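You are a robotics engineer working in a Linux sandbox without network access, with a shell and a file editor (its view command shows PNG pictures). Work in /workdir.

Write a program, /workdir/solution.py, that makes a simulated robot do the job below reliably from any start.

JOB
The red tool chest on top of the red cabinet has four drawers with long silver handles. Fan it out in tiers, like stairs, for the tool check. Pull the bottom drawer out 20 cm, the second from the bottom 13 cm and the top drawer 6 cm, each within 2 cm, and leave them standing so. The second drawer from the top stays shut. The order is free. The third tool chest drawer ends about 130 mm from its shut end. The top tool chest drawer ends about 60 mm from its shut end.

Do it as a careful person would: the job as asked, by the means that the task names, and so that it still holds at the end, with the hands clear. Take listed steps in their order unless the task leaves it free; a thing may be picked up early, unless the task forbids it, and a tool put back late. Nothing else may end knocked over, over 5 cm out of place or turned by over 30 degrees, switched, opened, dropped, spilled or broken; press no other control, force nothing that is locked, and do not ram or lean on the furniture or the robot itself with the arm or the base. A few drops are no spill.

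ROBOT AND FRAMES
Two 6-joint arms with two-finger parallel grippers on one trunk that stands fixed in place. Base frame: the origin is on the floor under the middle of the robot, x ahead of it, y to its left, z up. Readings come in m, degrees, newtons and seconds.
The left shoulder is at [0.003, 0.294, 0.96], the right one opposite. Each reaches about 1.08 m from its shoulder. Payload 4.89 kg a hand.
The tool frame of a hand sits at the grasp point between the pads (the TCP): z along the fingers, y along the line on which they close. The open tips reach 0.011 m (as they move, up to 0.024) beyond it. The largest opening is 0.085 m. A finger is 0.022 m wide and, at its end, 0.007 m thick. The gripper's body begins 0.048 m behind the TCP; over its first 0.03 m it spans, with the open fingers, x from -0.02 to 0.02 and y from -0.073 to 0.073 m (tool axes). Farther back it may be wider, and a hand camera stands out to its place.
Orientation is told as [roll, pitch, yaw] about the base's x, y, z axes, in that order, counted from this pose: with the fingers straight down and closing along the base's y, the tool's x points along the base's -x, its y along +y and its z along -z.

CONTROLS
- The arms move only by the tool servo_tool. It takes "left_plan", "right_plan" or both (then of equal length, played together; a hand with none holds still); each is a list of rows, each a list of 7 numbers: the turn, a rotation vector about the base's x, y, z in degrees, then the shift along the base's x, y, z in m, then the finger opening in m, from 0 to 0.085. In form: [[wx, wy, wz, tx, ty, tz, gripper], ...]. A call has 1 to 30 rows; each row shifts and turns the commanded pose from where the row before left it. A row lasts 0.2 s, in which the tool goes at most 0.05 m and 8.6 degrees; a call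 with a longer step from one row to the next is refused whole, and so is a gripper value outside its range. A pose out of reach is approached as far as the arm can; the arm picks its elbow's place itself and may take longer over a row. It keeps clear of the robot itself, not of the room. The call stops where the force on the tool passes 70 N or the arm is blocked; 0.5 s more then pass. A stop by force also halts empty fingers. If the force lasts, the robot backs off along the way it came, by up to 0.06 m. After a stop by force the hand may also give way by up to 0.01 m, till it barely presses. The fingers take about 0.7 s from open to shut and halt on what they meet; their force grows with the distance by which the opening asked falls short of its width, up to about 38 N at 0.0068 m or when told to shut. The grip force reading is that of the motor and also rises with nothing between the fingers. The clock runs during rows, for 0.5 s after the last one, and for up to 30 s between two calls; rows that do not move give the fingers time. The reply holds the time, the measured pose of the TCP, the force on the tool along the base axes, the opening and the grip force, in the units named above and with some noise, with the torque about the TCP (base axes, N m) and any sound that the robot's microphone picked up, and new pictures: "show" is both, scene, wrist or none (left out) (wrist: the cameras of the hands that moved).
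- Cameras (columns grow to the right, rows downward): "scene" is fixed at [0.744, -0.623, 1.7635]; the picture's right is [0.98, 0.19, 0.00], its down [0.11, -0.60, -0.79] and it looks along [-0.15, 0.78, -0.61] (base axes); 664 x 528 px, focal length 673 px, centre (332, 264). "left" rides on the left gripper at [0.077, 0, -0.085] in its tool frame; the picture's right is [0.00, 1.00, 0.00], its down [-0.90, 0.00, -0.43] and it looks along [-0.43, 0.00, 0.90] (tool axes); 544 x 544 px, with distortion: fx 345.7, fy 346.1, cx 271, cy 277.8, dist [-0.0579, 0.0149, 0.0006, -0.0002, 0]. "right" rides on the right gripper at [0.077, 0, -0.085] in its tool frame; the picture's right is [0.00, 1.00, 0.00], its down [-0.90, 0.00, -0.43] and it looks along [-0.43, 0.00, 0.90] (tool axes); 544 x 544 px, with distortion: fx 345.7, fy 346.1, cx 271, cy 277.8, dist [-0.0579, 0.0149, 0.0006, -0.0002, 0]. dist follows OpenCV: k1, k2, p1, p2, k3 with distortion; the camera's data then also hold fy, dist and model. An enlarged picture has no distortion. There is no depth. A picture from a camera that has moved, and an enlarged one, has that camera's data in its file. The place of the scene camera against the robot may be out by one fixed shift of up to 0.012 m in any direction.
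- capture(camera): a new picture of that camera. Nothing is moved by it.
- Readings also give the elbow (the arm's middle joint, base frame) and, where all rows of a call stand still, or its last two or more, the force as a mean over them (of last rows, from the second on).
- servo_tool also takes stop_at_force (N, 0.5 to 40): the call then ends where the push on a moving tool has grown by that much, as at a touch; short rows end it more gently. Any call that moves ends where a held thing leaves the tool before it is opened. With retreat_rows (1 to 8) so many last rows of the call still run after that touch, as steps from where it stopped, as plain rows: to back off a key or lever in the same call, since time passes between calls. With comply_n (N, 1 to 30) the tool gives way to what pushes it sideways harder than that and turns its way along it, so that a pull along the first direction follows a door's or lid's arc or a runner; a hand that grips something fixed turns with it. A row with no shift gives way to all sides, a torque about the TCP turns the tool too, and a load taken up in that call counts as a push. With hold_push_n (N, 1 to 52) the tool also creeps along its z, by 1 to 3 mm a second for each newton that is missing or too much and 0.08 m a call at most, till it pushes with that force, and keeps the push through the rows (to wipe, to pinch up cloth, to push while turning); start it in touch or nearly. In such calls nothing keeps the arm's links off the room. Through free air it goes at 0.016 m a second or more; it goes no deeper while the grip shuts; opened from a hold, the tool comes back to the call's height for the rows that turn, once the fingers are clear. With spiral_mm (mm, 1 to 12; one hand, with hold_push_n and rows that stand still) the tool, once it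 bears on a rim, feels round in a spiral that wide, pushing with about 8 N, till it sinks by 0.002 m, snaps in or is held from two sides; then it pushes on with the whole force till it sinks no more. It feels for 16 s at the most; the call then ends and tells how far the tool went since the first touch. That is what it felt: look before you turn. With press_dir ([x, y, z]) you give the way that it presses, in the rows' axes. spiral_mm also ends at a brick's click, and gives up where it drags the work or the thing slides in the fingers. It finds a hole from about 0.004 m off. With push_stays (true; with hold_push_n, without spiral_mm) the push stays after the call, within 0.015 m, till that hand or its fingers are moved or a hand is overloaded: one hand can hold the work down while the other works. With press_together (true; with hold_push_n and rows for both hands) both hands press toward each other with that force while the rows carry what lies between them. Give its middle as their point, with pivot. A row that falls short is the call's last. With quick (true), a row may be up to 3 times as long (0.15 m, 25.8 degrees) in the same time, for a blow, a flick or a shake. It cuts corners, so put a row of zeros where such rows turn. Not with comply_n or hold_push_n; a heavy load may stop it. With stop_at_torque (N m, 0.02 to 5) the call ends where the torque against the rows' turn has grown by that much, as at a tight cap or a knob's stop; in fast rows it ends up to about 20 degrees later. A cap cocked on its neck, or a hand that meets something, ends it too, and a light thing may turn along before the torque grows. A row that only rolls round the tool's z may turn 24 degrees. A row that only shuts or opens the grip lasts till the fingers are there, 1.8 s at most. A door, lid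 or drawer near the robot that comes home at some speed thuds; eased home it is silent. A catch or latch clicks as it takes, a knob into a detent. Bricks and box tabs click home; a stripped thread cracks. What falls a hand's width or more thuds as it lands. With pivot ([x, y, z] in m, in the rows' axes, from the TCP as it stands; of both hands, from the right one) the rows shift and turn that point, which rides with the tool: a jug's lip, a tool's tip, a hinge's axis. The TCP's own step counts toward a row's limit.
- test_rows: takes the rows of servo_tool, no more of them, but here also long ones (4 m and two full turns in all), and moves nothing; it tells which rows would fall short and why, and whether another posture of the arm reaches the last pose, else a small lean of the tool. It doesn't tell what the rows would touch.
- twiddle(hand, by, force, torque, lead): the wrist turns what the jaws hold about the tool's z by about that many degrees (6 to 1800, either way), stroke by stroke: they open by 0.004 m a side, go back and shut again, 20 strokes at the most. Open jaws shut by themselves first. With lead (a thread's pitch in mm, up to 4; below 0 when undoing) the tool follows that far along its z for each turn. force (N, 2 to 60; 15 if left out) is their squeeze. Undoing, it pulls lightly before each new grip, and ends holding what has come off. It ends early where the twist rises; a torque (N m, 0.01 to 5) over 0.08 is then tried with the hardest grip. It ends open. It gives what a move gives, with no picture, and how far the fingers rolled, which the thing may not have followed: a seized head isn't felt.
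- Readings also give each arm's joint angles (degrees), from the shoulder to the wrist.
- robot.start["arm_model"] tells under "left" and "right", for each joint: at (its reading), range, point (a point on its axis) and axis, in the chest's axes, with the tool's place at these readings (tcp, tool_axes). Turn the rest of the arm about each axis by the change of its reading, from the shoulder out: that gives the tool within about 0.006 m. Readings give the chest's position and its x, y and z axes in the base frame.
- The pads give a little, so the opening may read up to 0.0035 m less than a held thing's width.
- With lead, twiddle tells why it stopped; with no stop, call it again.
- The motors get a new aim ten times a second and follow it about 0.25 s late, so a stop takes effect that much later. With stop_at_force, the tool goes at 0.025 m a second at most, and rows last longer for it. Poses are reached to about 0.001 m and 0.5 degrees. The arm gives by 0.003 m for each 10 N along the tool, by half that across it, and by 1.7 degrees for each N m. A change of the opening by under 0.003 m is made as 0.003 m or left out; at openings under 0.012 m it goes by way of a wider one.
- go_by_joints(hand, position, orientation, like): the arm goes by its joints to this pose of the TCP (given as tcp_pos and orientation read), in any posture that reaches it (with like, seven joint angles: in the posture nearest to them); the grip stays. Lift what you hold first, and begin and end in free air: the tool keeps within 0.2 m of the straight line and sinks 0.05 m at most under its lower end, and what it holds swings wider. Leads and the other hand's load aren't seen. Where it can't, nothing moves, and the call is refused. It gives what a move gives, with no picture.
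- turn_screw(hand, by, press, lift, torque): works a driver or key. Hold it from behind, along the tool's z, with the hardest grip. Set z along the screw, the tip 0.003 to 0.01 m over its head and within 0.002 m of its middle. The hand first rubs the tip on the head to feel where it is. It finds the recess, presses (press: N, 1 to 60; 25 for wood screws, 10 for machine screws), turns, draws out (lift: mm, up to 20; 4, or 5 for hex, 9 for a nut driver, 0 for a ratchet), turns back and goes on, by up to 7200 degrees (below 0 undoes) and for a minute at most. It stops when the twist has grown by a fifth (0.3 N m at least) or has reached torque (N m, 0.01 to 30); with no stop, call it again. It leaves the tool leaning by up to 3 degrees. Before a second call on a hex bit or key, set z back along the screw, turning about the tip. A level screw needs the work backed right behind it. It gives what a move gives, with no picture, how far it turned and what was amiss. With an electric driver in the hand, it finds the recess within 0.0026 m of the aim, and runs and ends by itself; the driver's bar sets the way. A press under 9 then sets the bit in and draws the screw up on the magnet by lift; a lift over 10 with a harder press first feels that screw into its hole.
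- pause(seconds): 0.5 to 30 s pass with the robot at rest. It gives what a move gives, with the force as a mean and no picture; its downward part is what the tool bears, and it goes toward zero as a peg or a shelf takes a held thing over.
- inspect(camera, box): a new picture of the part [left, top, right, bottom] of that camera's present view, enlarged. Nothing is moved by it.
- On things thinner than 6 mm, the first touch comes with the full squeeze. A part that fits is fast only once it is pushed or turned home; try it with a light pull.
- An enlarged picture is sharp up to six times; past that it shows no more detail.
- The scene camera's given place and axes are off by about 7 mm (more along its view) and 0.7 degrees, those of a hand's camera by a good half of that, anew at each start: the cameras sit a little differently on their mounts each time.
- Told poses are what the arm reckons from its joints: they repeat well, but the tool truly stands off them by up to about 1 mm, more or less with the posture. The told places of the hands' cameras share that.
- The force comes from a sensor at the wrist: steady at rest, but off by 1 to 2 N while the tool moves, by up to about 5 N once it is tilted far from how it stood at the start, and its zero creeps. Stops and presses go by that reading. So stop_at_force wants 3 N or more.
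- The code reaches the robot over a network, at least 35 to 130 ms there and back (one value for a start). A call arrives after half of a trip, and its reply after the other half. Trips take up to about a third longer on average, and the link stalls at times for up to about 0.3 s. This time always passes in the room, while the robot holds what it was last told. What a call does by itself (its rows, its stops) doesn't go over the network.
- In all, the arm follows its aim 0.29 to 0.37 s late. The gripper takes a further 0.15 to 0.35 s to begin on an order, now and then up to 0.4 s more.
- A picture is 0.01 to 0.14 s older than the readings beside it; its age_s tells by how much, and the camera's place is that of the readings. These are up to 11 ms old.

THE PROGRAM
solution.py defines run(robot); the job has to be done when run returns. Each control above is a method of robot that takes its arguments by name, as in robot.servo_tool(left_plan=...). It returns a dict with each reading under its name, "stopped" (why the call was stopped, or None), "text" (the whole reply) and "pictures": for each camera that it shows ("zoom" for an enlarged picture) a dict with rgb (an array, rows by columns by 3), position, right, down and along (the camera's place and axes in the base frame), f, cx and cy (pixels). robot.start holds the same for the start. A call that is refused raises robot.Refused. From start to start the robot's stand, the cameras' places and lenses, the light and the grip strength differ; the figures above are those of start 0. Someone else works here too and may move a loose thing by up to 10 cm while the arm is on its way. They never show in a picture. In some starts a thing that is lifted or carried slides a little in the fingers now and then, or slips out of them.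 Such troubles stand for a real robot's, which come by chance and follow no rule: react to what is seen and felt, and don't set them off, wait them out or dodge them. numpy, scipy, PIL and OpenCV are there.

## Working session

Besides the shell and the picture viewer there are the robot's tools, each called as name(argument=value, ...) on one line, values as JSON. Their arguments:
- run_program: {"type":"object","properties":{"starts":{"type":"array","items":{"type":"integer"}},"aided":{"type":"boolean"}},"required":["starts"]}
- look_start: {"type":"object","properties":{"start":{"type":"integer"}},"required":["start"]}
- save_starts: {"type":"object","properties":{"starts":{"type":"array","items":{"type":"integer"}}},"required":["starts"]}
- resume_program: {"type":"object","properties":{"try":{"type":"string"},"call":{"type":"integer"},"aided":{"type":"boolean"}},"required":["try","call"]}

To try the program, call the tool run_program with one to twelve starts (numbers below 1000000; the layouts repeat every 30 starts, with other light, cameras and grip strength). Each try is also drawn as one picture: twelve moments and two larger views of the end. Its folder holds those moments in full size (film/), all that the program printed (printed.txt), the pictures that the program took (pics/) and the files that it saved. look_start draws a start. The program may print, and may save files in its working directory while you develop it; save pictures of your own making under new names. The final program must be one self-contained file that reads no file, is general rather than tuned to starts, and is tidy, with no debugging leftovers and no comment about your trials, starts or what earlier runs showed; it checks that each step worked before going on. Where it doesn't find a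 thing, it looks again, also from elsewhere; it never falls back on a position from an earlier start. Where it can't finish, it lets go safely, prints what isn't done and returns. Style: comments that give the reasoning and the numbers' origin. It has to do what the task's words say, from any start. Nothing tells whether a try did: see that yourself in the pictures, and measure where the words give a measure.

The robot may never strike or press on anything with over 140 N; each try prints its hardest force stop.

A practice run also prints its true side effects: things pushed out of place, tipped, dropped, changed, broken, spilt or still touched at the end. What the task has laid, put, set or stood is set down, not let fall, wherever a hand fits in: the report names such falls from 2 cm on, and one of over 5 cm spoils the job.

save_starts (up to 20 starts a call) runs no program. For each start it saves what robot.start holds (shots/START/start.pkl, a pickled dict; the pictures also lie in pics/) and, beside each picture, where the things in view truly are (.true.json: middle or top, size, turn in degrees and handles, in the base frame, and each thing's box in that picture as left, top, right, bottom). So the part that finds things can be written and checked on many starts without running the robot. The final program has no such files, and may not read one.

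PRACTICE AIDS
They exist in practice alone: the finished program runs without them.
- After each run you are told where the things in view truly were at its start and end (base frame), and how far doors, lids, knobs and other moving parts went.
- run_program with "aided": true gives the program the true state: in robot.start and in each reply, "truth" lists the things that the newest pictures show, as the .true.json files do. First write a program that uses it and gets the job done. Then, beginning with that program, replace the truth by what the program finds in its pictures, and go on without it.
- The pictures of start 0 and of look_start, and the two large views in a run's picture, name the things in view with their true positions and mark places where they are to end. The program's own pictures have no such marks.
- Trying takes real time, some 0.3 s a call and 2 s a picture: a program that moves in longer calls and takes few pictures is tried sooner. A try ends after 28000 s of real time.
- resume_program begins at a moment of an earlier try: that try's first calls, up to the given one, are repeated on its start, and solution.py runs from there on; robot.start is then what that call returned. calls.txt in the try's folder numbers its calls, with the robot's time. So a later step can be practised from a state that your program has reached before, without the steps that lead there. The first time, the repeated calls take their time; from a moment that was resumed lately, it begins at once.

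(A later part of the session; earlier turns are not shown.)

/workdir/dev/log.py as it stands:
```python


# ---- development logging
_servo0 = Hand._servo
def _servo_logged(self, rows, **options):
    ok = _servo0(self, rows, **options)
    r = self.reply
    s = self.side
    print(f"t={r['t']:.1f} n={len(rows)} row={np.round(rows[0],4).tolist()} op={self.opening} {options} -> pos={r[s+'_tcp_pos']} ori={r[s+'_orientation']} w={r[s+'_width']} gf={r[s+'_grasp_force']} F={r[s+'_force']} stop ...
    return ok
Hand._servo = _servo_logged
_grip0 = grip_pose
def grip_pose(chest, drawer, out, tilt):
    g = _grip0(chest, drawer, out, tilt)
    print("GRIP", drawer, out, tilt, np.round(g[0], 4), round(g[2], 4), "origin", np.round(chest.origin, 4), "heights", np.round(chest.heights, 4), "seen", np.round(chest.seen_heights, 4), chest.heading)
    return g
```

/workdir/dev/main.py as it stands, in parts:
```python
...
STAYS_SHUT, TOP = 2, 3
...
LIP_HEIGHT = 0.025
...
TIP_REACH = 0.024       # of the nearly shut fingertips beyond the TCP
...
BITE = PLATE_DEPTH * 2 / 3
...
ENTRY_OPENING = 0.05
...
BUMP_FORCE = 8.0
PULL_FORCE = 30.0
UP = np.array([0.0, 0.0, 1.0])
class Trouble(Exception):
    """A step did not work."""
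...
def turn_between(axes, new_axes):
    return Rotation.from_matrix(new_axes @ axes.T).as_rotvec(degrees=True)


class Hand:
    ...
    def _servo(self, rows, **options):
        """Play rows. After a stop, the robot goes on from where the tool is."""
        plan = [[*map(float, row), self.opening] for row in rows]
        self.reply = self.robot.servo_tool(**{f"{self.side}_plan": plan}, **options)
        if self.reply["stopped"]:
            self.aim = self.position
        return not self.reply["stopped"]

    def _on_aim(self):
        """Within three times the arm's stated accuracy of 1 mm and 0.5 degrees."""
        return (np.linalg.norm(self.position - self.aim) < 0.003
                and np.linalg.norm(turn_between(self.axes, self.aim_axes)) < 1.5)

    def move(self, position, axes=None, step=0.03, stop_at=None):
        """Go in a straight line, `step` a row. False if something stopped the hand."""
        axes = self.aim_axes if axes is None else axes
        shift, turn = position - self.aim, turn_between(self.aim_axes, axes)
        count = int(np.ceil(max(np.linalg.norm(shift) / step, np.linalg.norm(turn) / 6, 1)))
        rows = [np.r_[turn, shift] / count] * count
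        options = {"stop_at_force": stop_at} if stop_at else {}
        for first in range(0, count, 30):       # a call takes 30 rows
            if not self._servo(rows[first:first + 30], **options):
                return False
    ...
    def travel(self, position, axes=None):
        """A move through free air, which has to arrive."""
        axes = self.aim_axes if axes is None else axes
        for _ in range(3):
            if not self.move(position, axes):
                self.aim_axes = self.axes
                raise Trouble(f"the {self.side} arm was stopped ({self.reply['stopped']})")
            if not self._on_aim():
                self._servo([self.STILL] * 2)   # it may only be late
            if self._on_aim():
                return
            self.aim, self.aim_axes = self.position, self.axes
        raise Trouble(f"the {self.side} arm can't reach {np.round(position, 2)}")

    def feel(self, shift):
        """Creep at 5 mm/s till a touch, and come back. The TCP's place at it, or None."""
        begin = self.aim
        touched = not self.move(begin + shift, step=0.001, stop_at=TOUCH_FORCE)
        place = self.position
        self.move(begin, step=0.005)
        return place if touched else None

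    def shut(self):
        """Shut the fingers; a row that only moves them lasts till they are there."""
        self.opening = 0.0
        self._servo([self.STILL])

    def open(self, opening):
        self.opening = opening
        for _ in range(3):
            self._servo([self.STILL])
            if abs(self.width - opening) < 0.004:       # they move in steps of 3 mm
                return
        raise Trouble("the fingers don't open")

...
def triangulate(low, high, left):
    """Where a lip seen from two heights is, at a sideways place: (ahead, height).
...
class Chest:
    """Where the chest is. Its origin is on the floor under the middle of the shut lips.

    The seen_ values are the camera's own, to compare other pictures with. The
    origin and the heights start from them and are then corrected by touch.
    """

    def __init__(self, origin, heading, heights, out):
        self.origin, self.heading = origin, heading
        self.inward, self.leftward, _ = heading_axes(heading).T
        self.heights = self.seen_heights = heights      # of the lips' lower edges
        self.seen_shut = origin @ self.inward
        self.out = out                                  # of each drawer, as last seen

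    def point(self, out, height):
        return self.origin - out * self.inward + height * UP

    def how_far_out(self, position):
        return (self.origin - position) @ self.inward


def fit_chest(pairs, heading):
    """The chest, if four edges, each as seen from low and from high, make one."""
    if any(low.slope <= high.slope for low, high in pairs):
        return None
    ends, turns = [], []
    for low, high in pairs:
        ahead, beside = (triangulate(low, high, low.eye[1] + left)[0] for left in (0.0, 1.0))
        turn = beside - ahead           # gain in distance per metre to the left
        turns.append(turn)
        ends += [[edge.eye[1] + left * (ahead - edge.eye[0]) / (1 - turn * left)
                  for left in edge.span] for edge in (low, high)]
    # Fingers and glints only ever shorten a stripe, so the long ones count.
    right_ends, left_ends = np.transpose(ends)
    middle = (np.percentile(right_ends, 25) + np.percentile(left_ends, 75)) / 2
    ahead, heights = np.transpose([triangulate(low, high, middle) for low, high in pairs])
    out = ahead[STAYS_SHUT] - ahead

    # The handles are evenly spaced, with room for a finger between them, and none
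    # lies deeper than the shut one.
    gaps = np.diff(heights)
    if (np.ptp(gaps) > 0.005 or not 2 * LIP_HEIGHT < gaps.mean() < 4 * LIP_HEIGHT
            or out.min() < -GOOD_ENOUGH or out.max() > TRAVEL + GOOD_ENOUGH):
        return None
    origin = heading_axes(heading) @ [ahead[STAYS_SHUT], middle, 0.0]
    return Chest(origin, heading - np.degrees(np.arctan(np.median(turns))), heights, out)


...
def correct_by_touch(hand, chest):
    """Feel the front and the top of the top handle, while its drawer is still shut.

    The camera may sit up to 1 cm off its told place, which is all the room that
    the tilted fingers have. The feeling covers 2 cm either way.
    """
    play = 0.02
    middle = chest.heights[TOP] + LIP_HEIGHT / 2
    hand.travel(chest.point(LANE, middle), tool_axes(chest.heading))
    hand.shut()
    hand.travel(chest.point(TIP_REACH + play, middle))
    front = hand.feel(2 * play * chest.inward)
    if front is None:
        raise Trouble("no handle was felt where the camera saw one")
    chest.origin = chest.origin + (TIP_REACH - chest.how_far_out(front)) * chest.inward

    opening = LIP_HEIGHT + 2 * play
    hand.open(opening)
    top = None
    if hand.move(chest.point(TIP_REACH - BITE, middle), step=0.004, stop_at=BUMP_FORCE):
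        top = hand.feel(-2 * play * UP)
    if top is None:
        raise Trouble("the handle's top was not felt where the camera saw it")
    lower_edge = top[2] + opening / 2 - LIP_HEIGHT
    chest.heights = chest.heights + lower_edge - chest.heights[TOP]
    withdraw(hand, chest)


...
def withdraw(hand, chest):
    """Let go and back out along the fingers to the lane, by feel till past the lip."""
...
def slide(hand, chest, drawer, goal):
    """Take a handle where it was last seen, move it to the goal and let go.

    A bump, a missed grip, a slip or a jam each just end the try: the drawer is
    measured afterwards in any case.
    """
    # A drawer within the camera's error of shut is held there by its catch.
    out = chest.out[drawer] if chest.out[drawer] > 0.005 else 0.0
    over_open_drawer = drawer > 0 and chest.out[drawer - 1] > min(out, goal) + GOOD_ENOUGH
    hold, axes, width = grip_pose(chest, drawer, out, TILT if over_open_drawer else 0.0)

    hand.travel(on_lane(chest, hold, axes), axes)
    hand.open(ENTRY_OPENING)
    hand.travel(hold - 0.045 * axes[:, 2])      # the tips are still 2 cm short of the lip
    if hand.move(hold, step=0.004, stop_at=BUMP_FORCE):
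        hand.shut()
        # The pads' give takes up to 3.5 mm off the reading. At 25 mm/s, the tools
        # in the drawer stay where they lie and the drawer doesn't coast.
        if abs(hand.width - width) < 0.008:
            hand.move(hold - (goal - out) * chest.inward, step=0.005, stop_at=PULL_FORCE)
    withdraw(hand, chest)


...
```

```bash
cd /workdir/dev && python3 - <<'EOF'
s=open('main.py').read()
def rep(a,b):
    global s
    assert s.count(a)==1,(s.count(a),a)
    s=s.replace(a,b)

rep('''    """Where the chest is. Its origin is on the floor under the middle of the shut lips.
''','''    """Where the chest is. Its origin is on the floor, under where shut lips are gripped.
''')
rep('''    right_ends, left_ends = np.transpose(ends)
    middle = (np.percentile(right_ends, 25) + np.percentile(left_ends, 75)) / 2
    ahead, heights = np.transpose([triangulate(low, high, middle) for low, high in pairs])
''','''    right_ends, left_ends = np.transpose(ends)
    right_end, left_end = np.percentile(right_ends, 25), np.percentile(left_ends, 75)
    # The hand grips a quarter of the way along, on its shoulder's side. By the arm's
    # model, that leaves it 5 cm more reach than a grip in the middle.
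    grip = right_end + (left_end - right_end) / 4
    ahead, heights = np.transpose([triangulate(low, high, grip) for low, high in pairs])
''')
rep('''[ahead[STAYS_SHUT], middle, 0.0]''','''[ahead[STAYS_SHUT], grip, 0.0]''')

rep('''    opening = LIP_HEIGHT + 2 * play
    hand.open(opening)
    top = None
    if hand.move(chest.point(TIP_REACH - BITE, middle), step=0.004, stop_at=BUMP_FORCE):
        top = hand.feel(-2 * play * UP)
    if top is None:
        raise Trouble("the handle's top was not felt where the camera saw it")
    lower_edge = top[2] + opening / 2 - LIP_HEIGHT
    chest.heights = chest.heights + lower_edge - chest.heights[TOP]
    withdraw(hand, chest)
''','''    # Opened wider, the lower finger's back would touch the next handle first. Should
    # a fingertip meet the lip, the hand tries half a lip higher and lower.
    hand.open(ENTRY_OPENING)
    for height in middle + np.array([0.0, 0.5, -0.5]) * LIP_HEIGHT:
        hand.travel(chest.point(TIP_REACH + play, height))
        if hand.enter(chest.point(TIP_REACH - BITE, height)):
            top = hand.feel(-(ENTRY_OPENING - LIP_HEIGHT + 0.005) * UP)
            if top is not None:
                lower_edge = top[2] + ENTRY_OPENING / 2 - LIP_HEIGHT
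                chest.heights = chest.heights + lower_edge - chest.heights[TOP]
                withdraw(hand, chest)
                return
        withdraw(hand, chest)
    raise Trouble("the handle's top was not felt where the camera saw it")
''')
rep('''    The camera may sit up to 1 cm off its told place, which is all the room that
    the tilted fingers have. The feeling covers 2 cm either way.
''','''    The camera may sit up to 1 cm off its told place, which is all the room that
    the tilted fingers have. The feeling covers twice that, either way.
''')
rep('''    def feel(self, shift):
''','''    def enter(self, position):
        """The last bit up to a handle, at 2 cm/s. True if the hand got there untouched."""
        return self.move(position, step=0.004, stop_at=BUMP_FORCE) and self._arrived()

    def feel(self, shift):
''')
rep('''    def _on_aim(self):
        """Within three times the arm's stated accuracy of 1 mm and 0.5 degrees."""
        return (np.linalg.norm(self.position - self.aim) < 0.003
                and np.linalg.norm(turn_between(self.axes, self.aim_axes)) < 1.5)
''','''    def _on_aim(self):
        """Within three times the arm's stated accuracy of 1 mm and 0.5 degrees."""
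        return (np.linalg.norm(self.position - self.aim) < 0.003
                and np.linalg.norm(turn_between(self.axes, self.aim_axes)) < 1.5)

    def _arrived(self):
        """Whether the tool is on its aim. If it fell short, rows count from where it is."""
        if not self._on_aim():
            self._servo([self.STILL] * 2)       # it may only be late
        if self._on_aim():
            return True
        self.aim, self.aim_axes = self.position, self.axes
        return False
''')
rep('''            if not self._on_aim():
                self._servo([self.STILL] * 2)   # it may only be late
            if self._on_aim():
                return
            self.aim, self.aim_axes = self.position, self.axes
        raise''','''            if self._arrived():
                return
        raise''')
rep('''    if hand.move(hold, step=0.004, stop_at=BUMP_FORCE):
        hand.shut()
        # The pads' give takes up to 3.5 mm off the reading. At 25 mm/s, the tools
        # in the drawer stay where they lie and the drawer doesn't coast.
        if abs(hand.width - width) < 0.008:
            hand.move(hold - (goal - out) * chest.inward, step=0.005, stop_at=PULL_FORCE)
''','''    if hand.enter(hold):
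        hand.shut()
        # The pads' give takes up to 3.5 mm off the reading.
        if abs(hand.width - width) < 0.008:
            # The pull counts from where the grip has drawn the hand. At 25 mm/s, the
            # tools in the drawer stay where they lie and the drawer doesn't coast.
            end = hand.position - (goal - out) * chest.inward
            hand.move(end, step=0.005, stop_at=PULL_FORCE)
''')
open('main.py','w').write(s)
EOF
cd /workdir; cat dev/main.py dev/log.py > solution.py; cd dev; python3 t4.py none 2>&1 | tail -14
```

```text
none
start0 [  -1.9 -124.1] 0.5 [2.1 2.1 2.3 2.2] +0.0(+0.4) -1.4(+0.3) -1.5(-0.2) +0.6(+0.4) +0.6(+0.5) -0.2(+0.5) -0.3(+0.6) -1.3(+0.4)
start1 [   2.4 -131.2] -0.27 [2.6 2.7 2.9 3.3] +0.0(+0.1) +0.6(+0.2) -1.0(+0.4) +0.3(+0.2) +1.0(+0.8) -2.3(-0.2) +0.8(+0.0) +0.4(+0.1)
start12 [  -9.6 -130.3] -0.11 [6.  6.4 6.3 6.1] +0.0(-0.4) +2.3(-0.4) +1.1(-0.7) +2.0(-0.7) +2.0(-0.8) +3.0(-0.4) +1.2(-0.4) +2.5(-0.5)
start13 [   4.3 -123.4] 0.13 [1.8 1.7 1.7 2.1] +0.0(+0.0) +1.5(-0.1) +0.7(+0.7) +0.0(+0.2) +0.0(+1.0) +0.7(-0.2) +2.0(-0.0) +1.3(+0.1)
start14 [  -4.4 -132.1] -0.15 [5.2 5.  5.  5.1] +0.0(+0.2) +1.3(+0.2) +0.3(-0.5) +2.5(+0.4) +1.8(+0.4) +0.2(+0.3) +1.1(+0.3) +1.3(+0.4)
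start21 [   2.6 -124.3] 0.52 [-0.7 -0.7 -0.7 -0.7] +0.0(+0.3) +2.3(+0.3) +1.0(+0.4) +2.3(+0.2) +1.8(+0.7) +0.6(+0.3) +2.5(+0.6) +0.2(+0.4)
start24 [   1.9 -129.4] 0.41 [0.6 1.1 1.2 1.2] +0.0(-0.8) +2.5(-0.3) -0.7(-1.0) +1.7(-0.5) +1.6(-0.9) +0.8(-0.5) +2.4(-0.8) +0.2(-0.9)
start29 [  -8.8 -125.8] -0.06 [1.4 1.8 1.5 1.2] +0.0(-0.0) -0.8(+0.1) -0.4(-0.9) -1.8(-0.4) +1.3(-0.4) +1.3(+0.2) +0.2(+0.0) +0.5(-0.0)
start3 [   4.8 -127.4] 0.05 [2.7 2.8 3.2 3. ] +0.0(+0.2) -0.7(+0.7) -1.2(+0.5) +1.6(+0.6) +1.2(+0.8) +1.1(+0.4) +1.3(+0.5) +0.5(+0.2)
start7 [   5.9 -127.5] -0.23 [-2.3 -2.4 -2.4 -2.4] +0.0(+0.8) -0.5(+0.7) -0.7(+0.4) +0.4(+1.0) +2.1(+0.9) -1.5(+1.0) +0.2(+1.0) +0.7(+0.9)
```

run_program(starts=[102,100,101], aided=true)

```text
start 102: the program ran to its end; ended at 168 s after 95 calls; force stops 0; side effects: none; picture: runs/010_start102/film.png
truly, at the start (base frame, m): bottom tool chest drawer middle [1.022, 0.0, 0.959], slid to 0.0 (shut 0.0, open 0.215); third tool chest drawer middle [1.026, 0.0, 1.041], slid to 0.0 (shut 0.0, open 0.215); top tool chest drawer middle [1.026, 0.0, 1.18], slid to 0.0 (shut 0.0, open 0.215)
truly, at the end (base frame, m): bottom tool chest drawer middle [0.823, 0.0, 0.959], slid to 0.199 (shut 0.0, open 0.215); third tool chest drawer middle [0.898, 0.0, 1.041], slid to 0.1273 (shut 0.0, open 0.215); top tool chest drawer middle [0.967, 0.0, 1.18], slid to 0.0582 (shut 0.0, open 0.215); spanner middle [0.891, -0.1, 0.939], turned -84.0 degrees; second tool chest drawer middle [1.026, 0.0, 1.111], slid to 0.0 (shut 0.0, open 0.215); hex key set middle [0.963, 0.1, 1.04], turned -78.0 degrees
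truly, parts that move: bottom tool chest drawer slides from 0 (shut) to 215 (open) mm: 0 at the start, 0 to 199 on the way, 199 at the end; third tool chest drawer slides from 0 (shut) to 215 (open) mm: 0 at the start, 0 to 127.3 on the way, 127.3 at the end; top tool chest drawer slides from 0 (shut) to 215 (open) mm: 0 at the start, 0 to 58.2 on the way, 58.2 at the end; second tool chest drawer slides from 0 (shut) to 215 (open) mm: 0 at the start, 0 to 0 on the way, 0 at the end
'show': 'wrist'} -> pos=[0.6367, -0.1219, 1.0122] ori=[90.0, 0.0, -90.0] w=0.0505 gf=0.0 F=[3.2, -0.2, -0.7] stop=None
t=153.7 n=1 row=[0.0, 0.0, 0.0, 0.0, 0.0, 0.0095] op=0.05 {} -> pos=[0.6366, -0.122, 1.0215] ori=[90.0, 0.0, -90.0] w=0.0505 gf=0.0 F=[2.8, 0.0, -0.7] stop=None
t=154.8 n=2 row=[0.0, 0.0, 0.0, 0.0, 0.0, 0.0] op=0.05 {'show': 'wrist'} -> pos=[0.6365, -0.122, 1.0214] ori=[90.0, 0.0, -90.0] w=0.0505 gf=0.1 F=[3.4, 0.2, -0.7] stop=None
t=156.2 n=3 row=[0.0, 0.0, 0.0, 0.0, 0.0, 0.02] op=0.05 {} -> pos=[0.6364, -0.122, 1.0809] ori=[90.0, 0.0, -90.0] w=0.0505 gf=0.1 F=[3.1, 0.4, -0.1] stop=None
t=157.3 n=2 row=[0.0, 0.0, 0.0, 0.0, 0.0, 0.0] op=0.05 {'show': 'wrist'} -> pos=[0.6364, -0.122, 1.0813] ori=[90.0, 0.0, -90.0] w=0.0505 gf=0.1 F=[3.1, 0.0, 0.0] stop=None
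t=158.3 n=1 row=[0.0, 0.0, 0.0, 0.0, 0.0, 0.0096] op=0.05 {} -> pos=[0.6364, -0.122, 1.0903] ori=[90.0, 0.0, -90.0] w=0.0505 gf=0.0 F=[2.1, 0.4, 0.1] stop=None
t=159.5 n=2 row=[0.0, 0.0, 0.0, 0.0, 0.0, 0.0] op=0.05 {'show': 'wrist'} -> pos=[0.6365, -0.1217, 1.0908] ori=[90.0, 0.0, -90.0] w=0.0505 gf=0.0 F=[2.5, 0.3, 0.1] stop=None
t=160.9 n=3 row=[0.0, 0.0, 0.0, 0.0, 0.0, 0.02] op=0.05 {} -> pos=[0.6366, -0.122, 1.1508] ori=[90.0, 0.0, -90.0] w=0.0505 gf=0.1 F=[2.5, 0.7, -0.7] stop=None
t=162.1 n=2 row=[0.0, 0.0, 0.0, 0.0, 0.0, 0.0] op=0.05 {'show': 'wrist'} -> pos=[0.6366, -0.122, 1.1507] ori=[90.0, 0.0, -90.0] w=0.0505 gf=0.0 F=[2.6, 0.7, -0.6] stop=None
t=163.1 n=1 row=[0.0, 0.0, 0.0, 0.0, 0.0, 0.0096] op=0.05 {} -> pos=[0.6365, -0.122, 1.1603] ori=[90.0, 0.0, -90.0] w=0.0505 gf=0.1 F=[2.6, 0.0, -0.1] stop=None
t=164.2 n=2 row=[0.0, 0.0, 0.0, 0.0, 0.0, 0.0] op=0.05 {'show': 'wrist'} -> pos=[0.6365, -0.122, 1.1605] ori=[90.0, 0.0, -90.0] w=0.0505 gf=0.1 F=[2.5, 0.1, 0.3] stop=None
t=165.6 n=3 row=[0.0, 0.0, 0.0, 0.0, 0.0, 0.02] op=0.05 {} -> pos=[0.6364, -0.122, 1.2205] ori=[89.9, 0.0, -90.0] w=0.0505 gf=0.2 F=[2.2, -0.2, -0.1] stop=None
t=166.8 n=2 row=[0.0, 0.0, 0.0, 0.0, 0.0, 0.0] op=0.05 {'show': 'wrist'} -> pos=[0.6363, -0.122, 1.2207] ori=[90.0, 0.0, -90.0] w=0.0505 gf=0.1 F=[2.3, -0.1, 0.0] stop=None
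t=168.0 n=2 row=[0.0, 0.0, 0.0, -0.015, -0.0, -0.0139] op=0.05 {} -> pos=[0.607, -0.1228, 1.1927] ori=[90.1, 0.0, -90.0] w=0.0505 gf=0.1 F=[3.3, 0.4, 1.1] stop=None
done: bottom drawer last seen 19.9 cm out, wanted 20 cm.
done: third drawer last seen 12.7 cm out, wanted 13 cm.
done: second drawer last seen 0.1 cm out, wanted 0 cm.
done: top drawer last seen 5.7 cm out, wanted 6 cm.

start 100: the program ran to its end; ended at 160 s after 95 calls; force stops 0; side effects: none; picture: runs/010_start100/film.png
truly, at the start (base frame, m): bottom tool chest drawer middle [0.922, 0.0, 0.959], slid to 0.0 (shut 0.0, open 0.215); third tool chest drawer middle [0.926, 0.0, 1.041], slid to 0.0 (shut 0.0, open 0.215); top tool chest drawer middle [0.926, 0.0, 1.18], slid to 0.0 (shut 0.0, open 0.215)
truly, at the end (base frame, m): bottom tool chest drawer middle [0.723, 0.0, 0.959], slid to 0.1992 (shut 0.0, open 0.215); third tool chest drawer middle [0.799, 0.0, 1.041], slid to 0.1268 (shut 0.0, open 0.215); top tool chest drawer middle [0.868, 0.0, 1.18], slid to 0.0574 (shut 0.0, open 0.215); spanner middle [0.791, -0.1, 0.939], turned -84.0 degrees; second tool chest drawer middle [0.926, 0.0, 1.111], slid to 0.0 (shut 0.0, open 0.215); hex key set middle [0.863, 0.1, 1.04], turned -78.0 degrees
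truly, parts that move: bottom tool chest drawer slides from 0 (shut) to 215 (open) mm: 0 at the start, 0 to 199.2 on the way, 199.2 at the end; third tool chest drawer slides from 0 (shut) to 215 (open) mm: 0 at the start, 0 to 126.8 on the way, 126.8 at the end; top tool chest drawer slides from 0 (shut) to 215 (open) mm: 0 at the start, 0 to 57.4 on the way, 57.4 at the end; second tool chest drawer slides from 0 (shut) to 215 (open) mm: 0 at the start, 0 to 0 on the way, 0 at the end
0.0] op=0.05 {'show': 'wrist'} -> pos=[0.5387, -0.1263, 1.0159] ori=[89.9, -0.1, -90.0] w=0.05 gf=0.0 F=[0.0, 2.0, 1.0] stop=None
t=146.7 n=1 row=[0.0, 0.0, 0.0, 0.0, 0.0, 0.0098] op=0.05 {} -> pos=[0.5389, -0.1264, 1.0261] ori=[89.9, 0.0, -90.0] w=0.05 gf=0.1 F=[-0.5, 1.1, 0.8] stop=None
t=147.8 n=2 row=[0.0, 0.0, 0.0, 0.0, 0.0, 0.0] op=0.05 {'show': 'wrist'} -> pos=[0.5388, -0.1265, 1.0261] ori=[89.9, -0.1, -90.0] w=0.05 gf=0.0 F=[-0.4, 1.2, 1.2] stop=None
t=149.2 n=3 row=[0.0, 0.0, 0.0, 0.0, 0.0, 0.02] op=0.05 {} -> pos=[0.539, -0.1265, 1.0858] ori=[89.8, -0.1, -90.0] w=0.05 gf=0.1 F=[0.0, 1.7, 1.2] stop=None
t=150.3 n=2 row=[0.0, 0.0, 0.0, 0.0, 0.0, 0.0] op=0.05 {'show': 'wrist'} -> pos=[0.539, -0.1264, 1.0857] ori=[89.9, -0.1, -90.0] w=0.05 gf=0.1 F=[-0.2, 1.7, 0.8] stop=None
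t=151.2 n=1 row=[0.0, 0.0, 0.0, 0.0, 0.0, 0.0097] op=0.05 {} -> pos=[0.5388, -0.1263, 1.0959] ori=[89.9, 0.0, -90.0] w=0.05 gf=0.0 F=[-0.2, 1.3, 1.2] stop=None
t=152.3 n=2 row=[0.0, 0.0, 0.0, 0.0, 0.0, 0.0] op=0.05 {'show': 'wrist'} -> pos=[0.5388, -0.1263, 1.0957] ori=[89.9, -0.1, -90.0] w=0.05 gf=0.0 F=[-0.3, 1.3, 1.1] stop=None
t=153.7 n=3 row=[0.0, 0.0, 0.0, 0.0, 0.0, 0.02] op=0.05 {} -> pos=[0.539, -0.1263, 1.1559] ori=[89.9, 0.0, -90.0] w=0.05 gf=0.1 F=[0.1, 1.7, 1.0] stop=None
t=154.8 n=2 row=[0.0, 0.0, 0.0, 0.0, 0.0, 0.0] op=0.05 {'show': 'wrist'} -> pos=[0.5389, -0.1263, 1.1557] ori=[89.9, -0.1, -90.0] w=0.05 gf=0.1 F=[0.1, 1.6, 0.9] stop=None
t=155.7 n=1 row=[0.0, 0.0, 0.0, 0.0, 0.0, 0.0095] op=0.05 {} -> pos=[0.5387, -0.1263, 1.1653] ori=[89.9, 0.0, -90.0] w=0.05 gf=0.1 F=[-0.2, 1.8, 0.7] stop=None
t=156.8 n=2 row=[0.0, 0.0, 0.0, 0.0, 0.0, 0.0] op=0.05 {'show': 'wrist'} -> pos=[0.5387, -0.1263, 1.165] ori=[89.9, -0.1, -90.0] w=0.05 gf=0.0 F=[-0.3, 1.8, 0.6] stop=None
t=158.2 n=3 row=[0.0, 0.0, 0.0, 0.0, 0.0, 0.02] op=0.05 {} -> pos=[0.5391, -0.1262, 1.2252] ori=[89.9, 0.0, -90.0] w=0.05 gf=0.2 F=[-0.2, 2.1, 0.5] stop=None
t=159.3 n=2 row=[0.0, 0.0, 0.0, 0.0, 0.0, 0.0] op=0.05 {'show': 'wrist'} -> pos=[0.5391, -0.1262, 1.2248] ori=[89.9, -0.1, -90.0] w=0.05 gf=0.1 F=[-0.2, 2.1, 0.7] stop=None
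t=160.4 n=2 row=[0.0, 0.0, 0.0, -0.015, -0.0, -0.0157] op=0.05 {} -> pos=[0.509, -0.1262, 1.1937] ori=[90.0, 0.0, -90.0] w=0.05 gf=0.2 F=[0.3, 1.5, 1.8] stop=None
done: bottom drawer last seen 19.8 cm out, wanted 20 cm.
done: third drawer last seen 12.5 cm out, wanted 13 cm.
done: second drawer last seen -0.2 cm out, wanted 0 cm.
done: top drawer last seen 5.8 cm out, wanted 6 cm.

start 101: the program ran to its end; ended at 169 s after 95 calls; force stops 0; side effects: none; picture: runs/010_start101/film.png
truly, at the start (base frame, m): bottom tool chest drawer middle [0.972, 0.0, 0.959], slid to 0.0 (shut 0.0, open 0.215); third tool chest drawer middle [0.976, 0.0, 1.041], slid to 0.0 (shut 0.0, open 0.215); top tool chest drawer middle [0.976, 0.0, 1.18], slid to 0.0 (shut 0.0, open 0.215)
truly, at the end (base frame, m): bottom tool chest drawer middle [0.773, 0.0, 0.959], slid to 0.1992 (shut 0.0, open 0.215); third tool chest drawer middle [0.848, 0.0, 1.041], slid to 0.1277 (shut 0.0, open 0.215); top tool chest drawer middle [0.917, 0.0, 1.18], slid to 0.0585 (shut 0.0, open 0.215); spanner middle [0.841, -0.1, 0.939], turned -84.0 degrees; second tool chest drawer middle [0.976, 0.0, 1.111], slid to 0.0 (shut 0.0, open 0.215); hex key set middle [0.912, 0.1, 1.04], turned -78.0 degrees
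truly, parts that move: bottom tool chest drawer slides from 0 (shut) to 215 (open) mm: 0 at the start, 0 to 199.2 on the way, 199.2 at the end; third tool chest drawer slides from 0 (shut) to 215 (open) mm: 0 at the start, 0 to 127.7 on the way, 127.7 at the end; top tool chest drawer slides from 0 (shut) to 215 (open) mm: 0 at the start, 0 to 58.5 on the way, 58.5 at the end; second tool chest drawer slides from 0 (shut) to 215 (open) mm: 0 at the start, 0 to 0 on the way, 0 at the end
1, 1.0173] ori=[89.9, -0.1, -90.2] w=0.0505 gf=0.1 F=[1.2, -1.9, -1.7] stop=None
t=154.6 n=1 row=[0.0, 0.0, 0.0, 0.0, 0.0, 0.0096] op=0.05 {} -> pos=[0.5869, -0.1272, 1.0266] ori=[89.9, -0.1, -90.2] w=0.0505 gf=0.1 F=[0.9, -1.6, -2.1] stop=None
t=155.8 n=2 row=[0.0, 0.0, 0.0, 0.0, 0.0, 0.0] op=0.05 {'show': 'wrist'} -> pos=[0.587, -0.1272, 1.0266] ori=[89.9, -0.1, -90.2] w=0.0505 gf=0.0 F=[1.1, -1.8, -2.1] stop=None
t=157.2 n=3 row=[0.0, 0.0, 0.0, 0.0, 0.0, 0.02] op=0.05 {} -> pos=[0.5873, -0.1279, 1.0868] ori=[89.9, -0.1, -90.2] w=0.0505 gf=0.0 F=[1.2, -2.0, -2.0] stop=None
t=158.3 n=2 row=[0.0, 0.0, 0.0, 0.0, 0.0, 0.0] op=0.05 {'show': 'wrist'} -> pos=[0.5872, -0.1277, 1.0868] ori=[89.9, -0.1, -90.2] w=0.0505 gf=0.1 F=[0.8, -2.1, -1.9] stop=None
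t=159.3 n=1 row=[0.0, 0.0, 0.0, 0.0, 0.0, 0.0096] op=0.05 {} -> pos=[0.5871, -0.1278, 1.0958] ori=[89.9, -0.1, -90.2] w=0.0505 gf=0.0 F=[0.4, -1.8, -1.7] stop=None
t=160.5 n=2 row=[0.0, 0.0, 0.0, 0.0, 0.0, 0.0] op=0.05 {'show': 'wrist'} -> pos=[0.5871, -0.1277, 1.096] ori=[89.9, -0.1, -90.2] w=0.0505 gf=0.0 F=[0.5, -2.1, -1.5] stop=None
t=161.9 n=3 row=[0.0, 0.0, 0.0, 0.0, 0.0, 0.02] op=0.05 {} -> pos=[0.5871, -0.1276, 1.1564] ori=[89.9, -0.1, -90.2] w=0.0505 gf=0.0 F=[0.5, -1.8, -1.1] stop=None
t=163.0 n=2 row=[0.0, 0.0, 0.0, 0.0, 0.0, 0.0] op=0.05 {'show': 'wrist'} -> pos=[0.5871, -0.1276, 1.1562] ori=[89.9, -0.1, -90.2] w=0.0505 gf=0.1 F=[0.4, -1.9, -1.3] stop=None
t=164.0 n=1 row=[0.0, 0.0, 0.0, 0.0, 0.0, 0.0095] op=0.05 {} -> pos=[0.5872, -0.1277, 1.1657] ori=[89.9, -0.1, -90.2] w=0.0505 gf=0.1 F=[0.1, -1.9, -2.2] stop=None
t=165.2 n=2 row=[0.0, 0.0, 0.0, 0.0, 0.0, 0.0] op=0.05 {'show': 'wrist'} -> pos=[0.5872, -0.1277, 1.1658] ori=[89.9, -0.1, -90.2] w=0.0505 gf=0.1 F=[0.5, -1.9, -2.1] stop=None
t=166.6 n=3 row=[0.0, 0.0, 0.0, 0.0, 0.0, 0.02] op=0.05 {} -> pos=[0.5869, -0.1276, 1.2263] ori=[89.8, -0.1, -90.2] w=0.0505 gf=0.1 F=[0.7, -2.1, -1.5] stop=None
t=167.7 n=2 row=[0.0, 0.0, 0.0, 0.0, 0.0, 0.0] op=0.05 {'show': 'wrist'} -> pos=[0.5869, -0.1275, 1.2262] ori=[89.9, -0.1, -90.2] w=0.0505 gf=0.0 F=[0.6, -2.2, -1.7] stop=None
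t=168.9 n=2 row=[0.0, 0.0, 0.0, -0.015, -0.0, -0.016] op=0.05 {} -> pos=[0.557, -0.1274, 1.1936] ori=[90.0, -0.1, -90.2] w=0.0505 gf=0.1 F=[0.7, -2.1, -1.3] stop=None
done: bottom drawer last seen 19.8 cm out, wanted 20 cm.
done: third drawer last seen 12.8 cm out, wanted 13 cm.
done: second drawer last seen 0.1 cm out, wanted 0 cm.
done: top drawer last seen 5.9 cm out, wanted 6 cm.
```

```bash
cd /workdir && cp dev/main.py solution.py; for s in 100 101 102; do echo == $s; grep -E "GRIP|stop_at|op=0.0 \{\}" runs/010_start$s/printed.txt | sed 's/0\.0, 0\.0, 0\.0, //' | cut -c1-200; done
```

```text
== 100
t=20.2 n=1 row=[0.0, 0.0, 0.0] op=0.0 {} -> pos=[0.5429, -0.1276, 1.2061] ori=[89.8, 0.1, -89.9] w=0.0 gf=32.1 F=[-0.3, 1.4, 0.9] stop=None
t=22.5 n=8 row=[0.0294, 0.0001, 0.0] op=0.0 {} -> pos=[0.7783, -0.1261, 1.2061] ori=[89.8, 0.1, -89.9] w=0.0 gf=32.3 F=[-1.3, 1.3, 0.9] stop=None
t=26.6 n=30 row=[0.001, 0.0, 0.0] op=0.0 {'stop_at_force': 4.0} -> pos=[0.7924, -0.1259, 1.2055] ori=[89.8, 0.1, -89.9] w=0.0 gf=32.7 F=[-1.2, 1.7, 1.2] stop=stopped in row 18 (right hand): the force 
t=27.9 n=3 row=[-0.0049, -0.0002, 0.0002] op=0.0 {} -> pos=[0.7781, -0.1264, 1.2065] ori=[89.8, 0.1, -89.8] w=0.0 gf=32.1 F=[-0.1, 1.5, 1.1] stop=None
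t=33.2 n=11 row=[0.0039, 0.0, 0.0] op=0.05 {'stop_at_force': 8.0} -> pos=[0.8148, -0.1269, 1.2059] ori=[89.8, 0.1, -89.8] w=0.05 gf=0.0 F=[-0.8, 1.6, 1.3] stop=None
t=37.2 n=30 row=[0.0, 0.0, -0.001] op=0.05 {'stop_at_force': 4.0} -> pos=[0.8151, -0.1271, 1.1924] ori=[89.9, 0.1, -89.9] w=0.05 gf=0.5 F=[-0.5, 1.3, 2.9] stop=stopped in row 18 (right hand): the forc
t=41.0 n=9 row=[-0.0044, -0.0, 0.0] op=0.05 {'stop_at_force': 8.0} -> pos=[0.7759, -0.1255, 1.2058] ori=[89.8, 0.1, -89.8] w=0.05 gf=0.1 F=[-0.2, 1.1, 1.5] stop=None
GRIP 0 0.0 0.0 [ 0.8151 -0.1263  0.9959] 0.025 origin [ 0.8164 -0.1263  0.    ] heights [0.9834 1.0532 1.1229 1.1924] seen [0.9847 1.0545 1.1242 1.1937] 0.12133985195612788
t=56.4 n=12 row=[0.0037, 0.0, 0.0] op=0.05 {'stop_at_force': 8.0} -> pos=[0.815, -0.1255, 0.9959] ori=[89.8, 0.1, -89.9] w=0.05 gf=0.1 F=[-0.7, 1.2, 1.1] stop=None
t=58.5 n=1 row=[0.0, 0.0, 0.0] op=0.0 {} -> pos=[0.815, -0.1255, 0.996] ori=[90.3, 0.0, -89.9] w=0.0235 gf=44.5 F=[-3.4, 0.8, 1.0] stop=None
t=65.2 n=30 row=[-0.0049, 0.0, 0.0] op=0.0 {'stop_at_force': 30.0} -> pos=[0.6697, -0.1258, 0.9962] ori=[90.8, 0.0, -89.9] w=0.0235 gf=44.6 F=[2.5, 2.0, 2.1] stop=None
t=68.1 n=11 row=[-0.0049, 0.0, 0.0] op=0.0 {'stop_at_force': 30.0} -> pos=[0.6158, -0.1256, 0.9963] ori=[90.7, 0.0, -89.9] w=0.0235 gf=44.7 F=[1.1, 3.0, 1.5] stop=None
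t=71.9 n=9 row=[-0.0044, -0.0, 0.0] op=0.05 {'stop_at_force': 8.0} -> pos=[0.5743, -0.1262, 0.9963] ori=[90.1, -0.1, -89.9] w=0.05 gf=0.0 F=[-0.5, 1.7, 1.1] stop=None
GRIP 1 0.0 18.0 [ 0.8115 -0.1264  1.0709] 0.0308 origin [ 0.8164 -0.1263  0.    ] heights [0.9834 1.0532 1.1229 1.1924] seen [0.9847 1.0545 1.1242 1.1937] 0.12133985195612788
t=89.7 n=12 row=[0.0036, 0.0, -0.0012] op=0.05 {'stop_at_force': 8.0} -> pos=[0.8117, -0.1262, 1.0712] ori=[72.0, 0.0, -89.7] w=0.05 gf=0.1 F=[-0.2, 1.0, 1.5] stop=None
t=91.8 n=1 row=[0.0, 0.0, 0.0] op=0.0 {} -> pos=[0.8112, -0.1263, 1.0707] ori=[72.5, 0.1, -89.7] w=0.0288 gf=44.9 F=[-4.2, -0.1, 1.5] stop=None
t=97.9 n=27 row=[-0.0048, -0.0, -0.0] op=0.0 {'stop_at_force': 30.0} -> pos=[0.6838, -0.1261, 1.0708] ori=[73.4, 0.0, -89.8] w=0.0285 gf=44.5 F=[4.0, 3.2, 1.5] stop=None
t=101.7 n=9 row=[-0.0042, -0.0, 0.0014] op=0.05 {'stop_at_force': 8.0} -> pos=[0.6443, -0.126, 1.0833] ori=[71.9, 0.0, -89.8] w=0.05 gf=0.1 F=[0.3, 1.2, 1.1] stop=None
GRIP 3 0.0 0.0 [ 0.8151 -0.1263  1.2049] 0.025 origin [ 0.8164 -0.1263  0.    ] heights [0.9834 1.0532 1.1229 1.1924] seen [0.9847 1.0545 1.1242 1.1937] 0.12133985195612788
t=124.4 n=12 row=[0.0037, 0.0, 0.0] op=0.05 {'stop_at_force': 8.0} -> pos=[0.8158, -0.1258, 1.2058] ori=[90.0, 0.0, -89.9] w=0.05 gf=0.1 F=[-0.5, 1.5, 1.5] stop=None
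t=126.5 n=1 row=[0.0, 0.0, 0.0] op=0.0 {} -> pos=[0.8159, -0.1257, 1.2055] ori=[90.7, 0.0, -90.0] w=0.0235 gf=45.0 F=[-1.4, 0.6, 1.7] stop=None
t=129.6 n=12 row=[-0.0049, 0.0, 0.0001] op=0.0 {'stop_at_force': 30.0} -> pos=[0.7582, -0.1258, 1.2054] ori=[90.8, 0.0, -90.0] w=0.0235 gf=45.2 F=[1.9, 0.1, 1.3] stop=None
t=133.4 n=9 row=[-0.0044, -0.0, 0.0] op=0.05 {'stop_at_force': 8.0} -> pos=[0.7178, -0.1249, 1.2073] ori=[89.9, 0.0, -90.0] w=0.0505 gf=0.0 F=[-0.4, 1.9, 1.4] stop=None
== 101
t=21.1 n=1 row=[0.0, 0.0, 0.0] op=0.0 {} -> pos=[0.5806, -0.1277, 1.2068] ori=[90.0, 0.1, -89.9] w=0.0 gf=25.2 F=[0.6, -1.4, -2.1] stop=None
t=23.5 n=8 row=[0.0294, 0.0, 0.0] op=0.0 {} -> pos=[0.8161, -0.1275, 1.2072] ori=[89.9, 0.1, -90.0] w=0.0 gf=25.3 F=[0.0, -1.6, -1.3] stop=None
t=29.8 n=30 row=[0.001, 0.0, 0.0] op=0.0 {'stop_at_force': 4.0} -> pos=[0.842, -0.1276, 1.2067] ori=[90.0, 0.1, -89.9] w=0.0 gf=33.1 F=[0.1, -2.0, -1.2] stop=stopped in row 29 (right hand): the force 
t=31.8 n=6 row=[-0.0044, -0.0001, 0.0] op=0.0 {} -> pos=[0.8156, -0.1282, 1.2069] ori=[90.0, 0.1, -89.9] w=0.0 gf=25.8 F=[0.8, -1.9, -1.6] stop=None
t=37.2 n=11 row=[0.0039, 0.0, 0.0] op=0.05 {'stop_at_force': 8.0} -> pos=[0.8642, -0.1285, 1.2066] ori=[89.9, 0.1, -89.9] w=0.05 gf=0.1 F=[0.0, -1.9, -1.1] stop=None
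t=41.6 n=30 row=[0.0, 0.0, -0.001] op=0.05 {'stop_at_force': 4.0} -> pos=[0.865, -0.1286, 1.1923] ori=[90.3, 0.1, -89.9] w=0.05 gf=0.3 F=[1.0, -1.8, -0.3] stop=stopped in row 19 (right hand): the forc
t=45.3 n=8 row=[-0.005, -0.0, 0.0] op=0.05 {'stop_at_force': 8.0} -> pos=[0.8243, -0.1277, 1.2057] ori=[90.2, 0.1, -89.9] w=0.05 gf=0.1 F=[1.0, -1.4, -1.5] stop=None
GRIP 0 0.0 0.0 [ 0.8647 -0.128   0.9962] 0.025 origin [ 0.866 -0.128  0.   ] heights [0.9837 1.0533 1.1228 1.1923] seen [0.9857 1.0553 1.1249 1.1943] 0.0011250497126425408
t=61.1 n=12 row=[0.0037, 0.0, 0.0] op=0.05 {'stop_at_force': 8.0} -> pos=[0.8636, -0.1279, 0.9954] ori=[90.2, 0.1, -89.9] w=0.05 gf=0.0 F=[0.1, -2.1, -1.6] stop=None
t=63.3 n=1 row=[0.0, 0.0, 0.0] op=0.0 {} -> pos=[0.8638, -0.1275, 0.996] ori=[90.7, 0.0, -89.9] w=0.0235 gf=42.7 F=[0.3, -1.5, -1.4] stop=None
t=70.1 n=30 row=[-0.0049, 0.0, -0.0] op=0.0 {'stop_at_force': 30.0} -> pos=[0.7185, -0.128, 0.9961] ori=[90.8, 0.0, -90.0] w=0.0235 gf=42.8 F=[4.3, -3.0, -1.6] stop=None
t=73.0 n=11 row=[-0.0049, 0.0, -0.0] op=0.0 {'stop_at_force': 30.0} -> pos=[0.6645, -0.1279, 0.9965] ori=[90.8, 0.0, -90.0] w=0.0235 gf=42.6 F=[4.4, -0.8, -0.7] stop=None
t=77.4 n=8 row=[-0.005, -0.0, 0.0] op=0.05 {'stop_at_force': 8.0} -> pos=[0.6232, -0.1279, 0.9957] ori=[90.1, 0.0, -90.0] w=0.0505 gf=0.1 F=[1.0, -1.9, -1.8] stop=None
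GRIP 1 0.0 18.0 [ 0.8611 -0.128   1.0711] 0.0308 origin [ 0.866 -0.128  0.   ] heights [0.9837 1.0533 1.1228 1.1923] seen [0.9857 1.0553 1.1249 1.1943] 0.0011250497126425408
t=96.2 n=12 row=[0.0036, 0.0, -0.0012] op=0.05 {'stop_at_force': 8.0} -> pos=[0.8612, -0.1288, 1.0708] ori=[72.0, 0.1, -89.8] w=0.0505 gf=0.0 F=[0.1, -1.2, -1.0] stop=None
t=97.7 n=1 row=[0.0, 0.0, 0.0] op=0.0 {} -> pos=[0.861, -0.1288, 1.0709] ori=[72.5, 0.1, -89.8] w=0.0288 gf=42.7 F=[-1.7, -1.5, -0.6] stop=None
t=103.8 n=27 row=[-0.0048, -0.0, -0.0] op=0.0 {'stop_at_force': 30.0} -> pos=[0.7329, -0.129, 1.0708] ori=[73.4, 0.1, -89.8] w=0.0285 gf=42.3 F=[3.4, -2.3, -1.2] stop=None
t=107.7 n=9 row=[-0.0042, -0.0, 0.0014] op=0.05 {'stop_at_force': 8.0} -> pos=[0.6939, -0.1282, 1.0838] ori=[71.9, -0.1, -89.8] w=0.05 gf=0.1 F=[0.7, -1.4, -1.3] stop=None
GRIP 3 0.0 0.0 [ 0.8647 -0.128   1.2048] 0.025 origin [ 0.866 -0.128  0.   ] heights [0.9837 1.0533 1.1228 1.1923] seen [0.9857 1.0553 1.1249 1.1943] 0.0011250497126425408
t=131.5 n=12 row=[0.0037, 0.0, 0.0] op=0.05 {'stop_at_force': 8.0} -> pos=[0.8643, -0.1281, 1.2051] ori=[90.0, 0.0, -90.1] w=0.05 gf=0.1 F=[0.2, -2.2, -1.2] stop=None
t=133.0 n=1 row=[0.0, 0.0, 0.0] op=0.0 {} -> pos=[0.8644, -0.1282, 1.2055] ori=[90.6, 0.0, -90.1] w=0.0235 gf=42.5 F=[-0.3, -2.2, -0.4] stop=None
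t=136.4 n=13 row=[-0.0046, -0.0, 0.0001] op=0.0 {'stop_at_force': 30.0} -> pos=[0.8063, -0.1282, 1.2055] ori=[90.8, 0.0, -90.2] w=0.0235 gf=42.4 F=[3.9, -2.6, -5.1] stop=None
t=140.7 n=8 row=[-0.005, -0.0, 0.0] op=0.05 {'stop_at_force': 8.0} -> pos=[0.7649, -0.1272, 1.2064] ori=[89.9, -0.1, -90.2] w=0.0505 gf=0.0 F=[1.3, -2.0, -1.0] stop=None
== 102
t=21.2 n=1 row=[0.0, 0.0, 0.0] op=0.0 {} -> pos=[0.6294, -0.1232, 1.2031] ori=[89.9, -0.1, -90.0] w=0.0 gf=28.9 F=[2.1, 0.7, -0.6] stop=None
t=23.6 n=8 row=[0.0294, 0.0001, 0.0] op=0.0 {} -> pos=[0.8651, -0.1226, 1.2035] ori=[89.8, -0.2, -90.0] w=0.0 gf=28.6 F=[2.2, 0.8, 0.0] stop=None
t=30.1 n=30 row=[0.001, 0.0, 0.0] op=0.0 {'stop_at_force': 4.0} -> pos=[0.8918, -0.1232, 1.2036] ori=[89.9, -0.1, -90.0] w=0.0 gf=28.5 F=[2.0, -0.1, 0.4] stop=stopped in row 30 (right hand): the force
t=32.0 n=6 row=[-0.0045, -0.0, 0.0] op=0.0 {} -> pos=[0.8654, -0.1232, 1.2037] ori=[89.9, -0.1, -90.0] w=0.0 gf=28.6 F=[2.9, 1.0, 0.1] stop=None
t=37.5 n=11 row=[0.0039, 0.0, 0.0] op=0.05 {'stop_at_force': 8.0} -> pos=[0.9147, -0.1233, 1.2032] ori=[89.9, -0.1, -90.0] w=0.05 gf=0.1 F=[2.2, 0.7, -0.5] stop=None
t=40.8 n=30 row=[0.0, 0.0, -0.001] op=0.05 {'stop_at_force': 4.0} -> pos=[0.9149, -0.123, 1.1934] ori=[89.9, -0.1, -90.0] w=0.05 gf=0.5 F=[2.6, 0.7, 2.4] stop=stopped in row 14 (right hand): the force
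t=44.7 n=9 row=[-0.0044, -0.0, 0.0] op=0.05 {'stop_at_force': 8.0} -> pos=[0.8751, -0.123, 1.2034] ori=[89.9, -0.1, -90.0] w=0.05 gf=0.2 F=[3.4, 0.4, 0.5] stop=None
GRIP 0 0.0 0.0 [ 0.9145 -0.1233  0.9972] 0.025 origin [ 0.9158 -0.1233  0.    ] heights [0.9847 1.0542 1.1238 1.1934] seen [0.9825 1.0519 1.1215 1.1911] 0.10383221594000211
t=60.6 n=12 row=[0.0037, 0.0, 0.0] op=0.05 {'stop_at_force': 8.0} -> pos=[0.9146, -0.1232, 0.997] ori=[89.9, -0.1, -90.0] w=0.05 gf=0.2 F=[1.9, 0.6, 0.6] stop=None
t=62.1 n=1 row=[0.0, 0.0, 0.0] op=0.0 {} -> pos=[0.9147, -0.1231, 0.9972] ori=[90.2, 0.0, -90.0] w=0.0235 gf=36.2 F=[2.2, 0.7, 0.6] stop=None
t=68.9 n=30 row=[-0.005, -0.0, -0.0] op=0.0 {'stop_at_force': 30.0} -> pos=[0.7658, -0.1231, 0.9971] ori=[90.7, 0.0, -90.1] w=0.0235 gf=35.8 F=[7.0, 0.2, -0.3] stop=None
t=71.6 n=10 row=[-0.005, -0.0, -0.0] op=0.0 {'stop_at_force': 30.0} -> pos=[0.7158, -0.1231, 0.9972] ori=[90.7, 0.0, -90.1] w=0.0235 gf=35.5 F=[6.5, -1.6, 0.3] stop=None
t=75.5 n=9 row=[-0.0044, -0.0, 0.0] op=0.05 {'stop_at_force': 8.0} -> pos=[0.675, -0.1234, 0.9969] ori=[90.2, 0.0, -90.1] w=0.0505 gf=0.0 F=[2.2, 0.3, 0.9] stop=None
GRIP 1 0.0 18.0 [ 0.9109 -0.1233  1.072 ] 0.0308 origin [ 0.9158 -0.1233  0.    ] heights [0.9847 1.0542 1.1238 1.1934] seen [0.9825 1.0519 1.1215 1.1911] 0.10383221594000211
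t=94.1 n=12 row=[0.0036, 0.0, -0.0012] op=0.05 {'stop_at_force': 8.0} -> pos=[0.9116, -0.1237, 1.0724] ori=[71.9, 0.2, -89.9] w=0.0505 gf=0.1 F=[2.2, 0.4, 1.1] stop=None
t=96.3 n=1 row=[0.0, 0.0, 0.0] op=0.0 {} -> pos=[0.9112, -0.1237, 1.0719] ori=[72.4, 0.0, -89.8] w=0.0288 gf=34.9 F=[-0.1, -0.1, 1.0] stop=None
t=102.2 n=26 row=[-0.005, -0.0, -0.0] op=0.0 {'stop_at_force': 30.0} -> pos=[0.7834, -0.1235, 1.0716] ori=[73.1, 0.0, -89.9] w=0.0285 gf=35.9 F=[6.3, 0.4, 0.5] stop=None
t=106.1 n=9 row=[-0.0042, -0.0, 0.0014] op=0.05 {'stop_at_force': 8.0} -> pos=[0.7441, -0.1236, 1.0842] ori=[72.2, 0.1, -89.9] w=0.05 gf=0.1 F=[2.4, 0.1, 0.2] stop=None
GRIP 3 0.0 0.0 [ 0.9145 -0.1233  1.2059] 0.025 origin [ 0.9158 -0.1233  0.    ] heights [0.9847 1.0542 1.1238 1.1934] seen [0.9825 1.0519 1.1215 1.1911] 0.10383221594000211
t=130.0 n=12 row=[0.0037, 0.0, 0.0] op=0.05 {'stop_at_force': 8.0} -> pos=[0.9147, -0.1223, 1.2062] ori=[89.9, 0.2, -90.0] w=0.05 gf=0.1 F=[1.7, 0.8, 1.1] stop=None
t=132.2 n=1 row=[0.0, 0.0, 0.0] op=0.0 {} -> pos=[0.9149, -0.1225, 1.2064] ori=[90.4, 0.0, -90.0] w=0.0235 gf=35.7 F=[1.6, -0.9, 1.4] stop=None
t=135.4 n=12 row=[-0.005, 0.0001, 0.0] op=0.0 {'stop_at_force': 30.0} -> pos=[0.8566, -0.1224, 1.2062] ori=[90.7, 0.0, -90.0] w=0.0235 gf=36.3 F=[6.2, -2.2, 2.1] stop=None
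t=139.7 n=9 row=[-0.0044, -0.0, 0.0] op=0.05 {'stop_at_force': 8.0} -> pos=[0.8152, -0.1208, 1.2062] ori=[90.0, 0.0, -90.0] w=0.0505 gf=0.1 F=[3.5, -0.4, 0.2] stop=None
```

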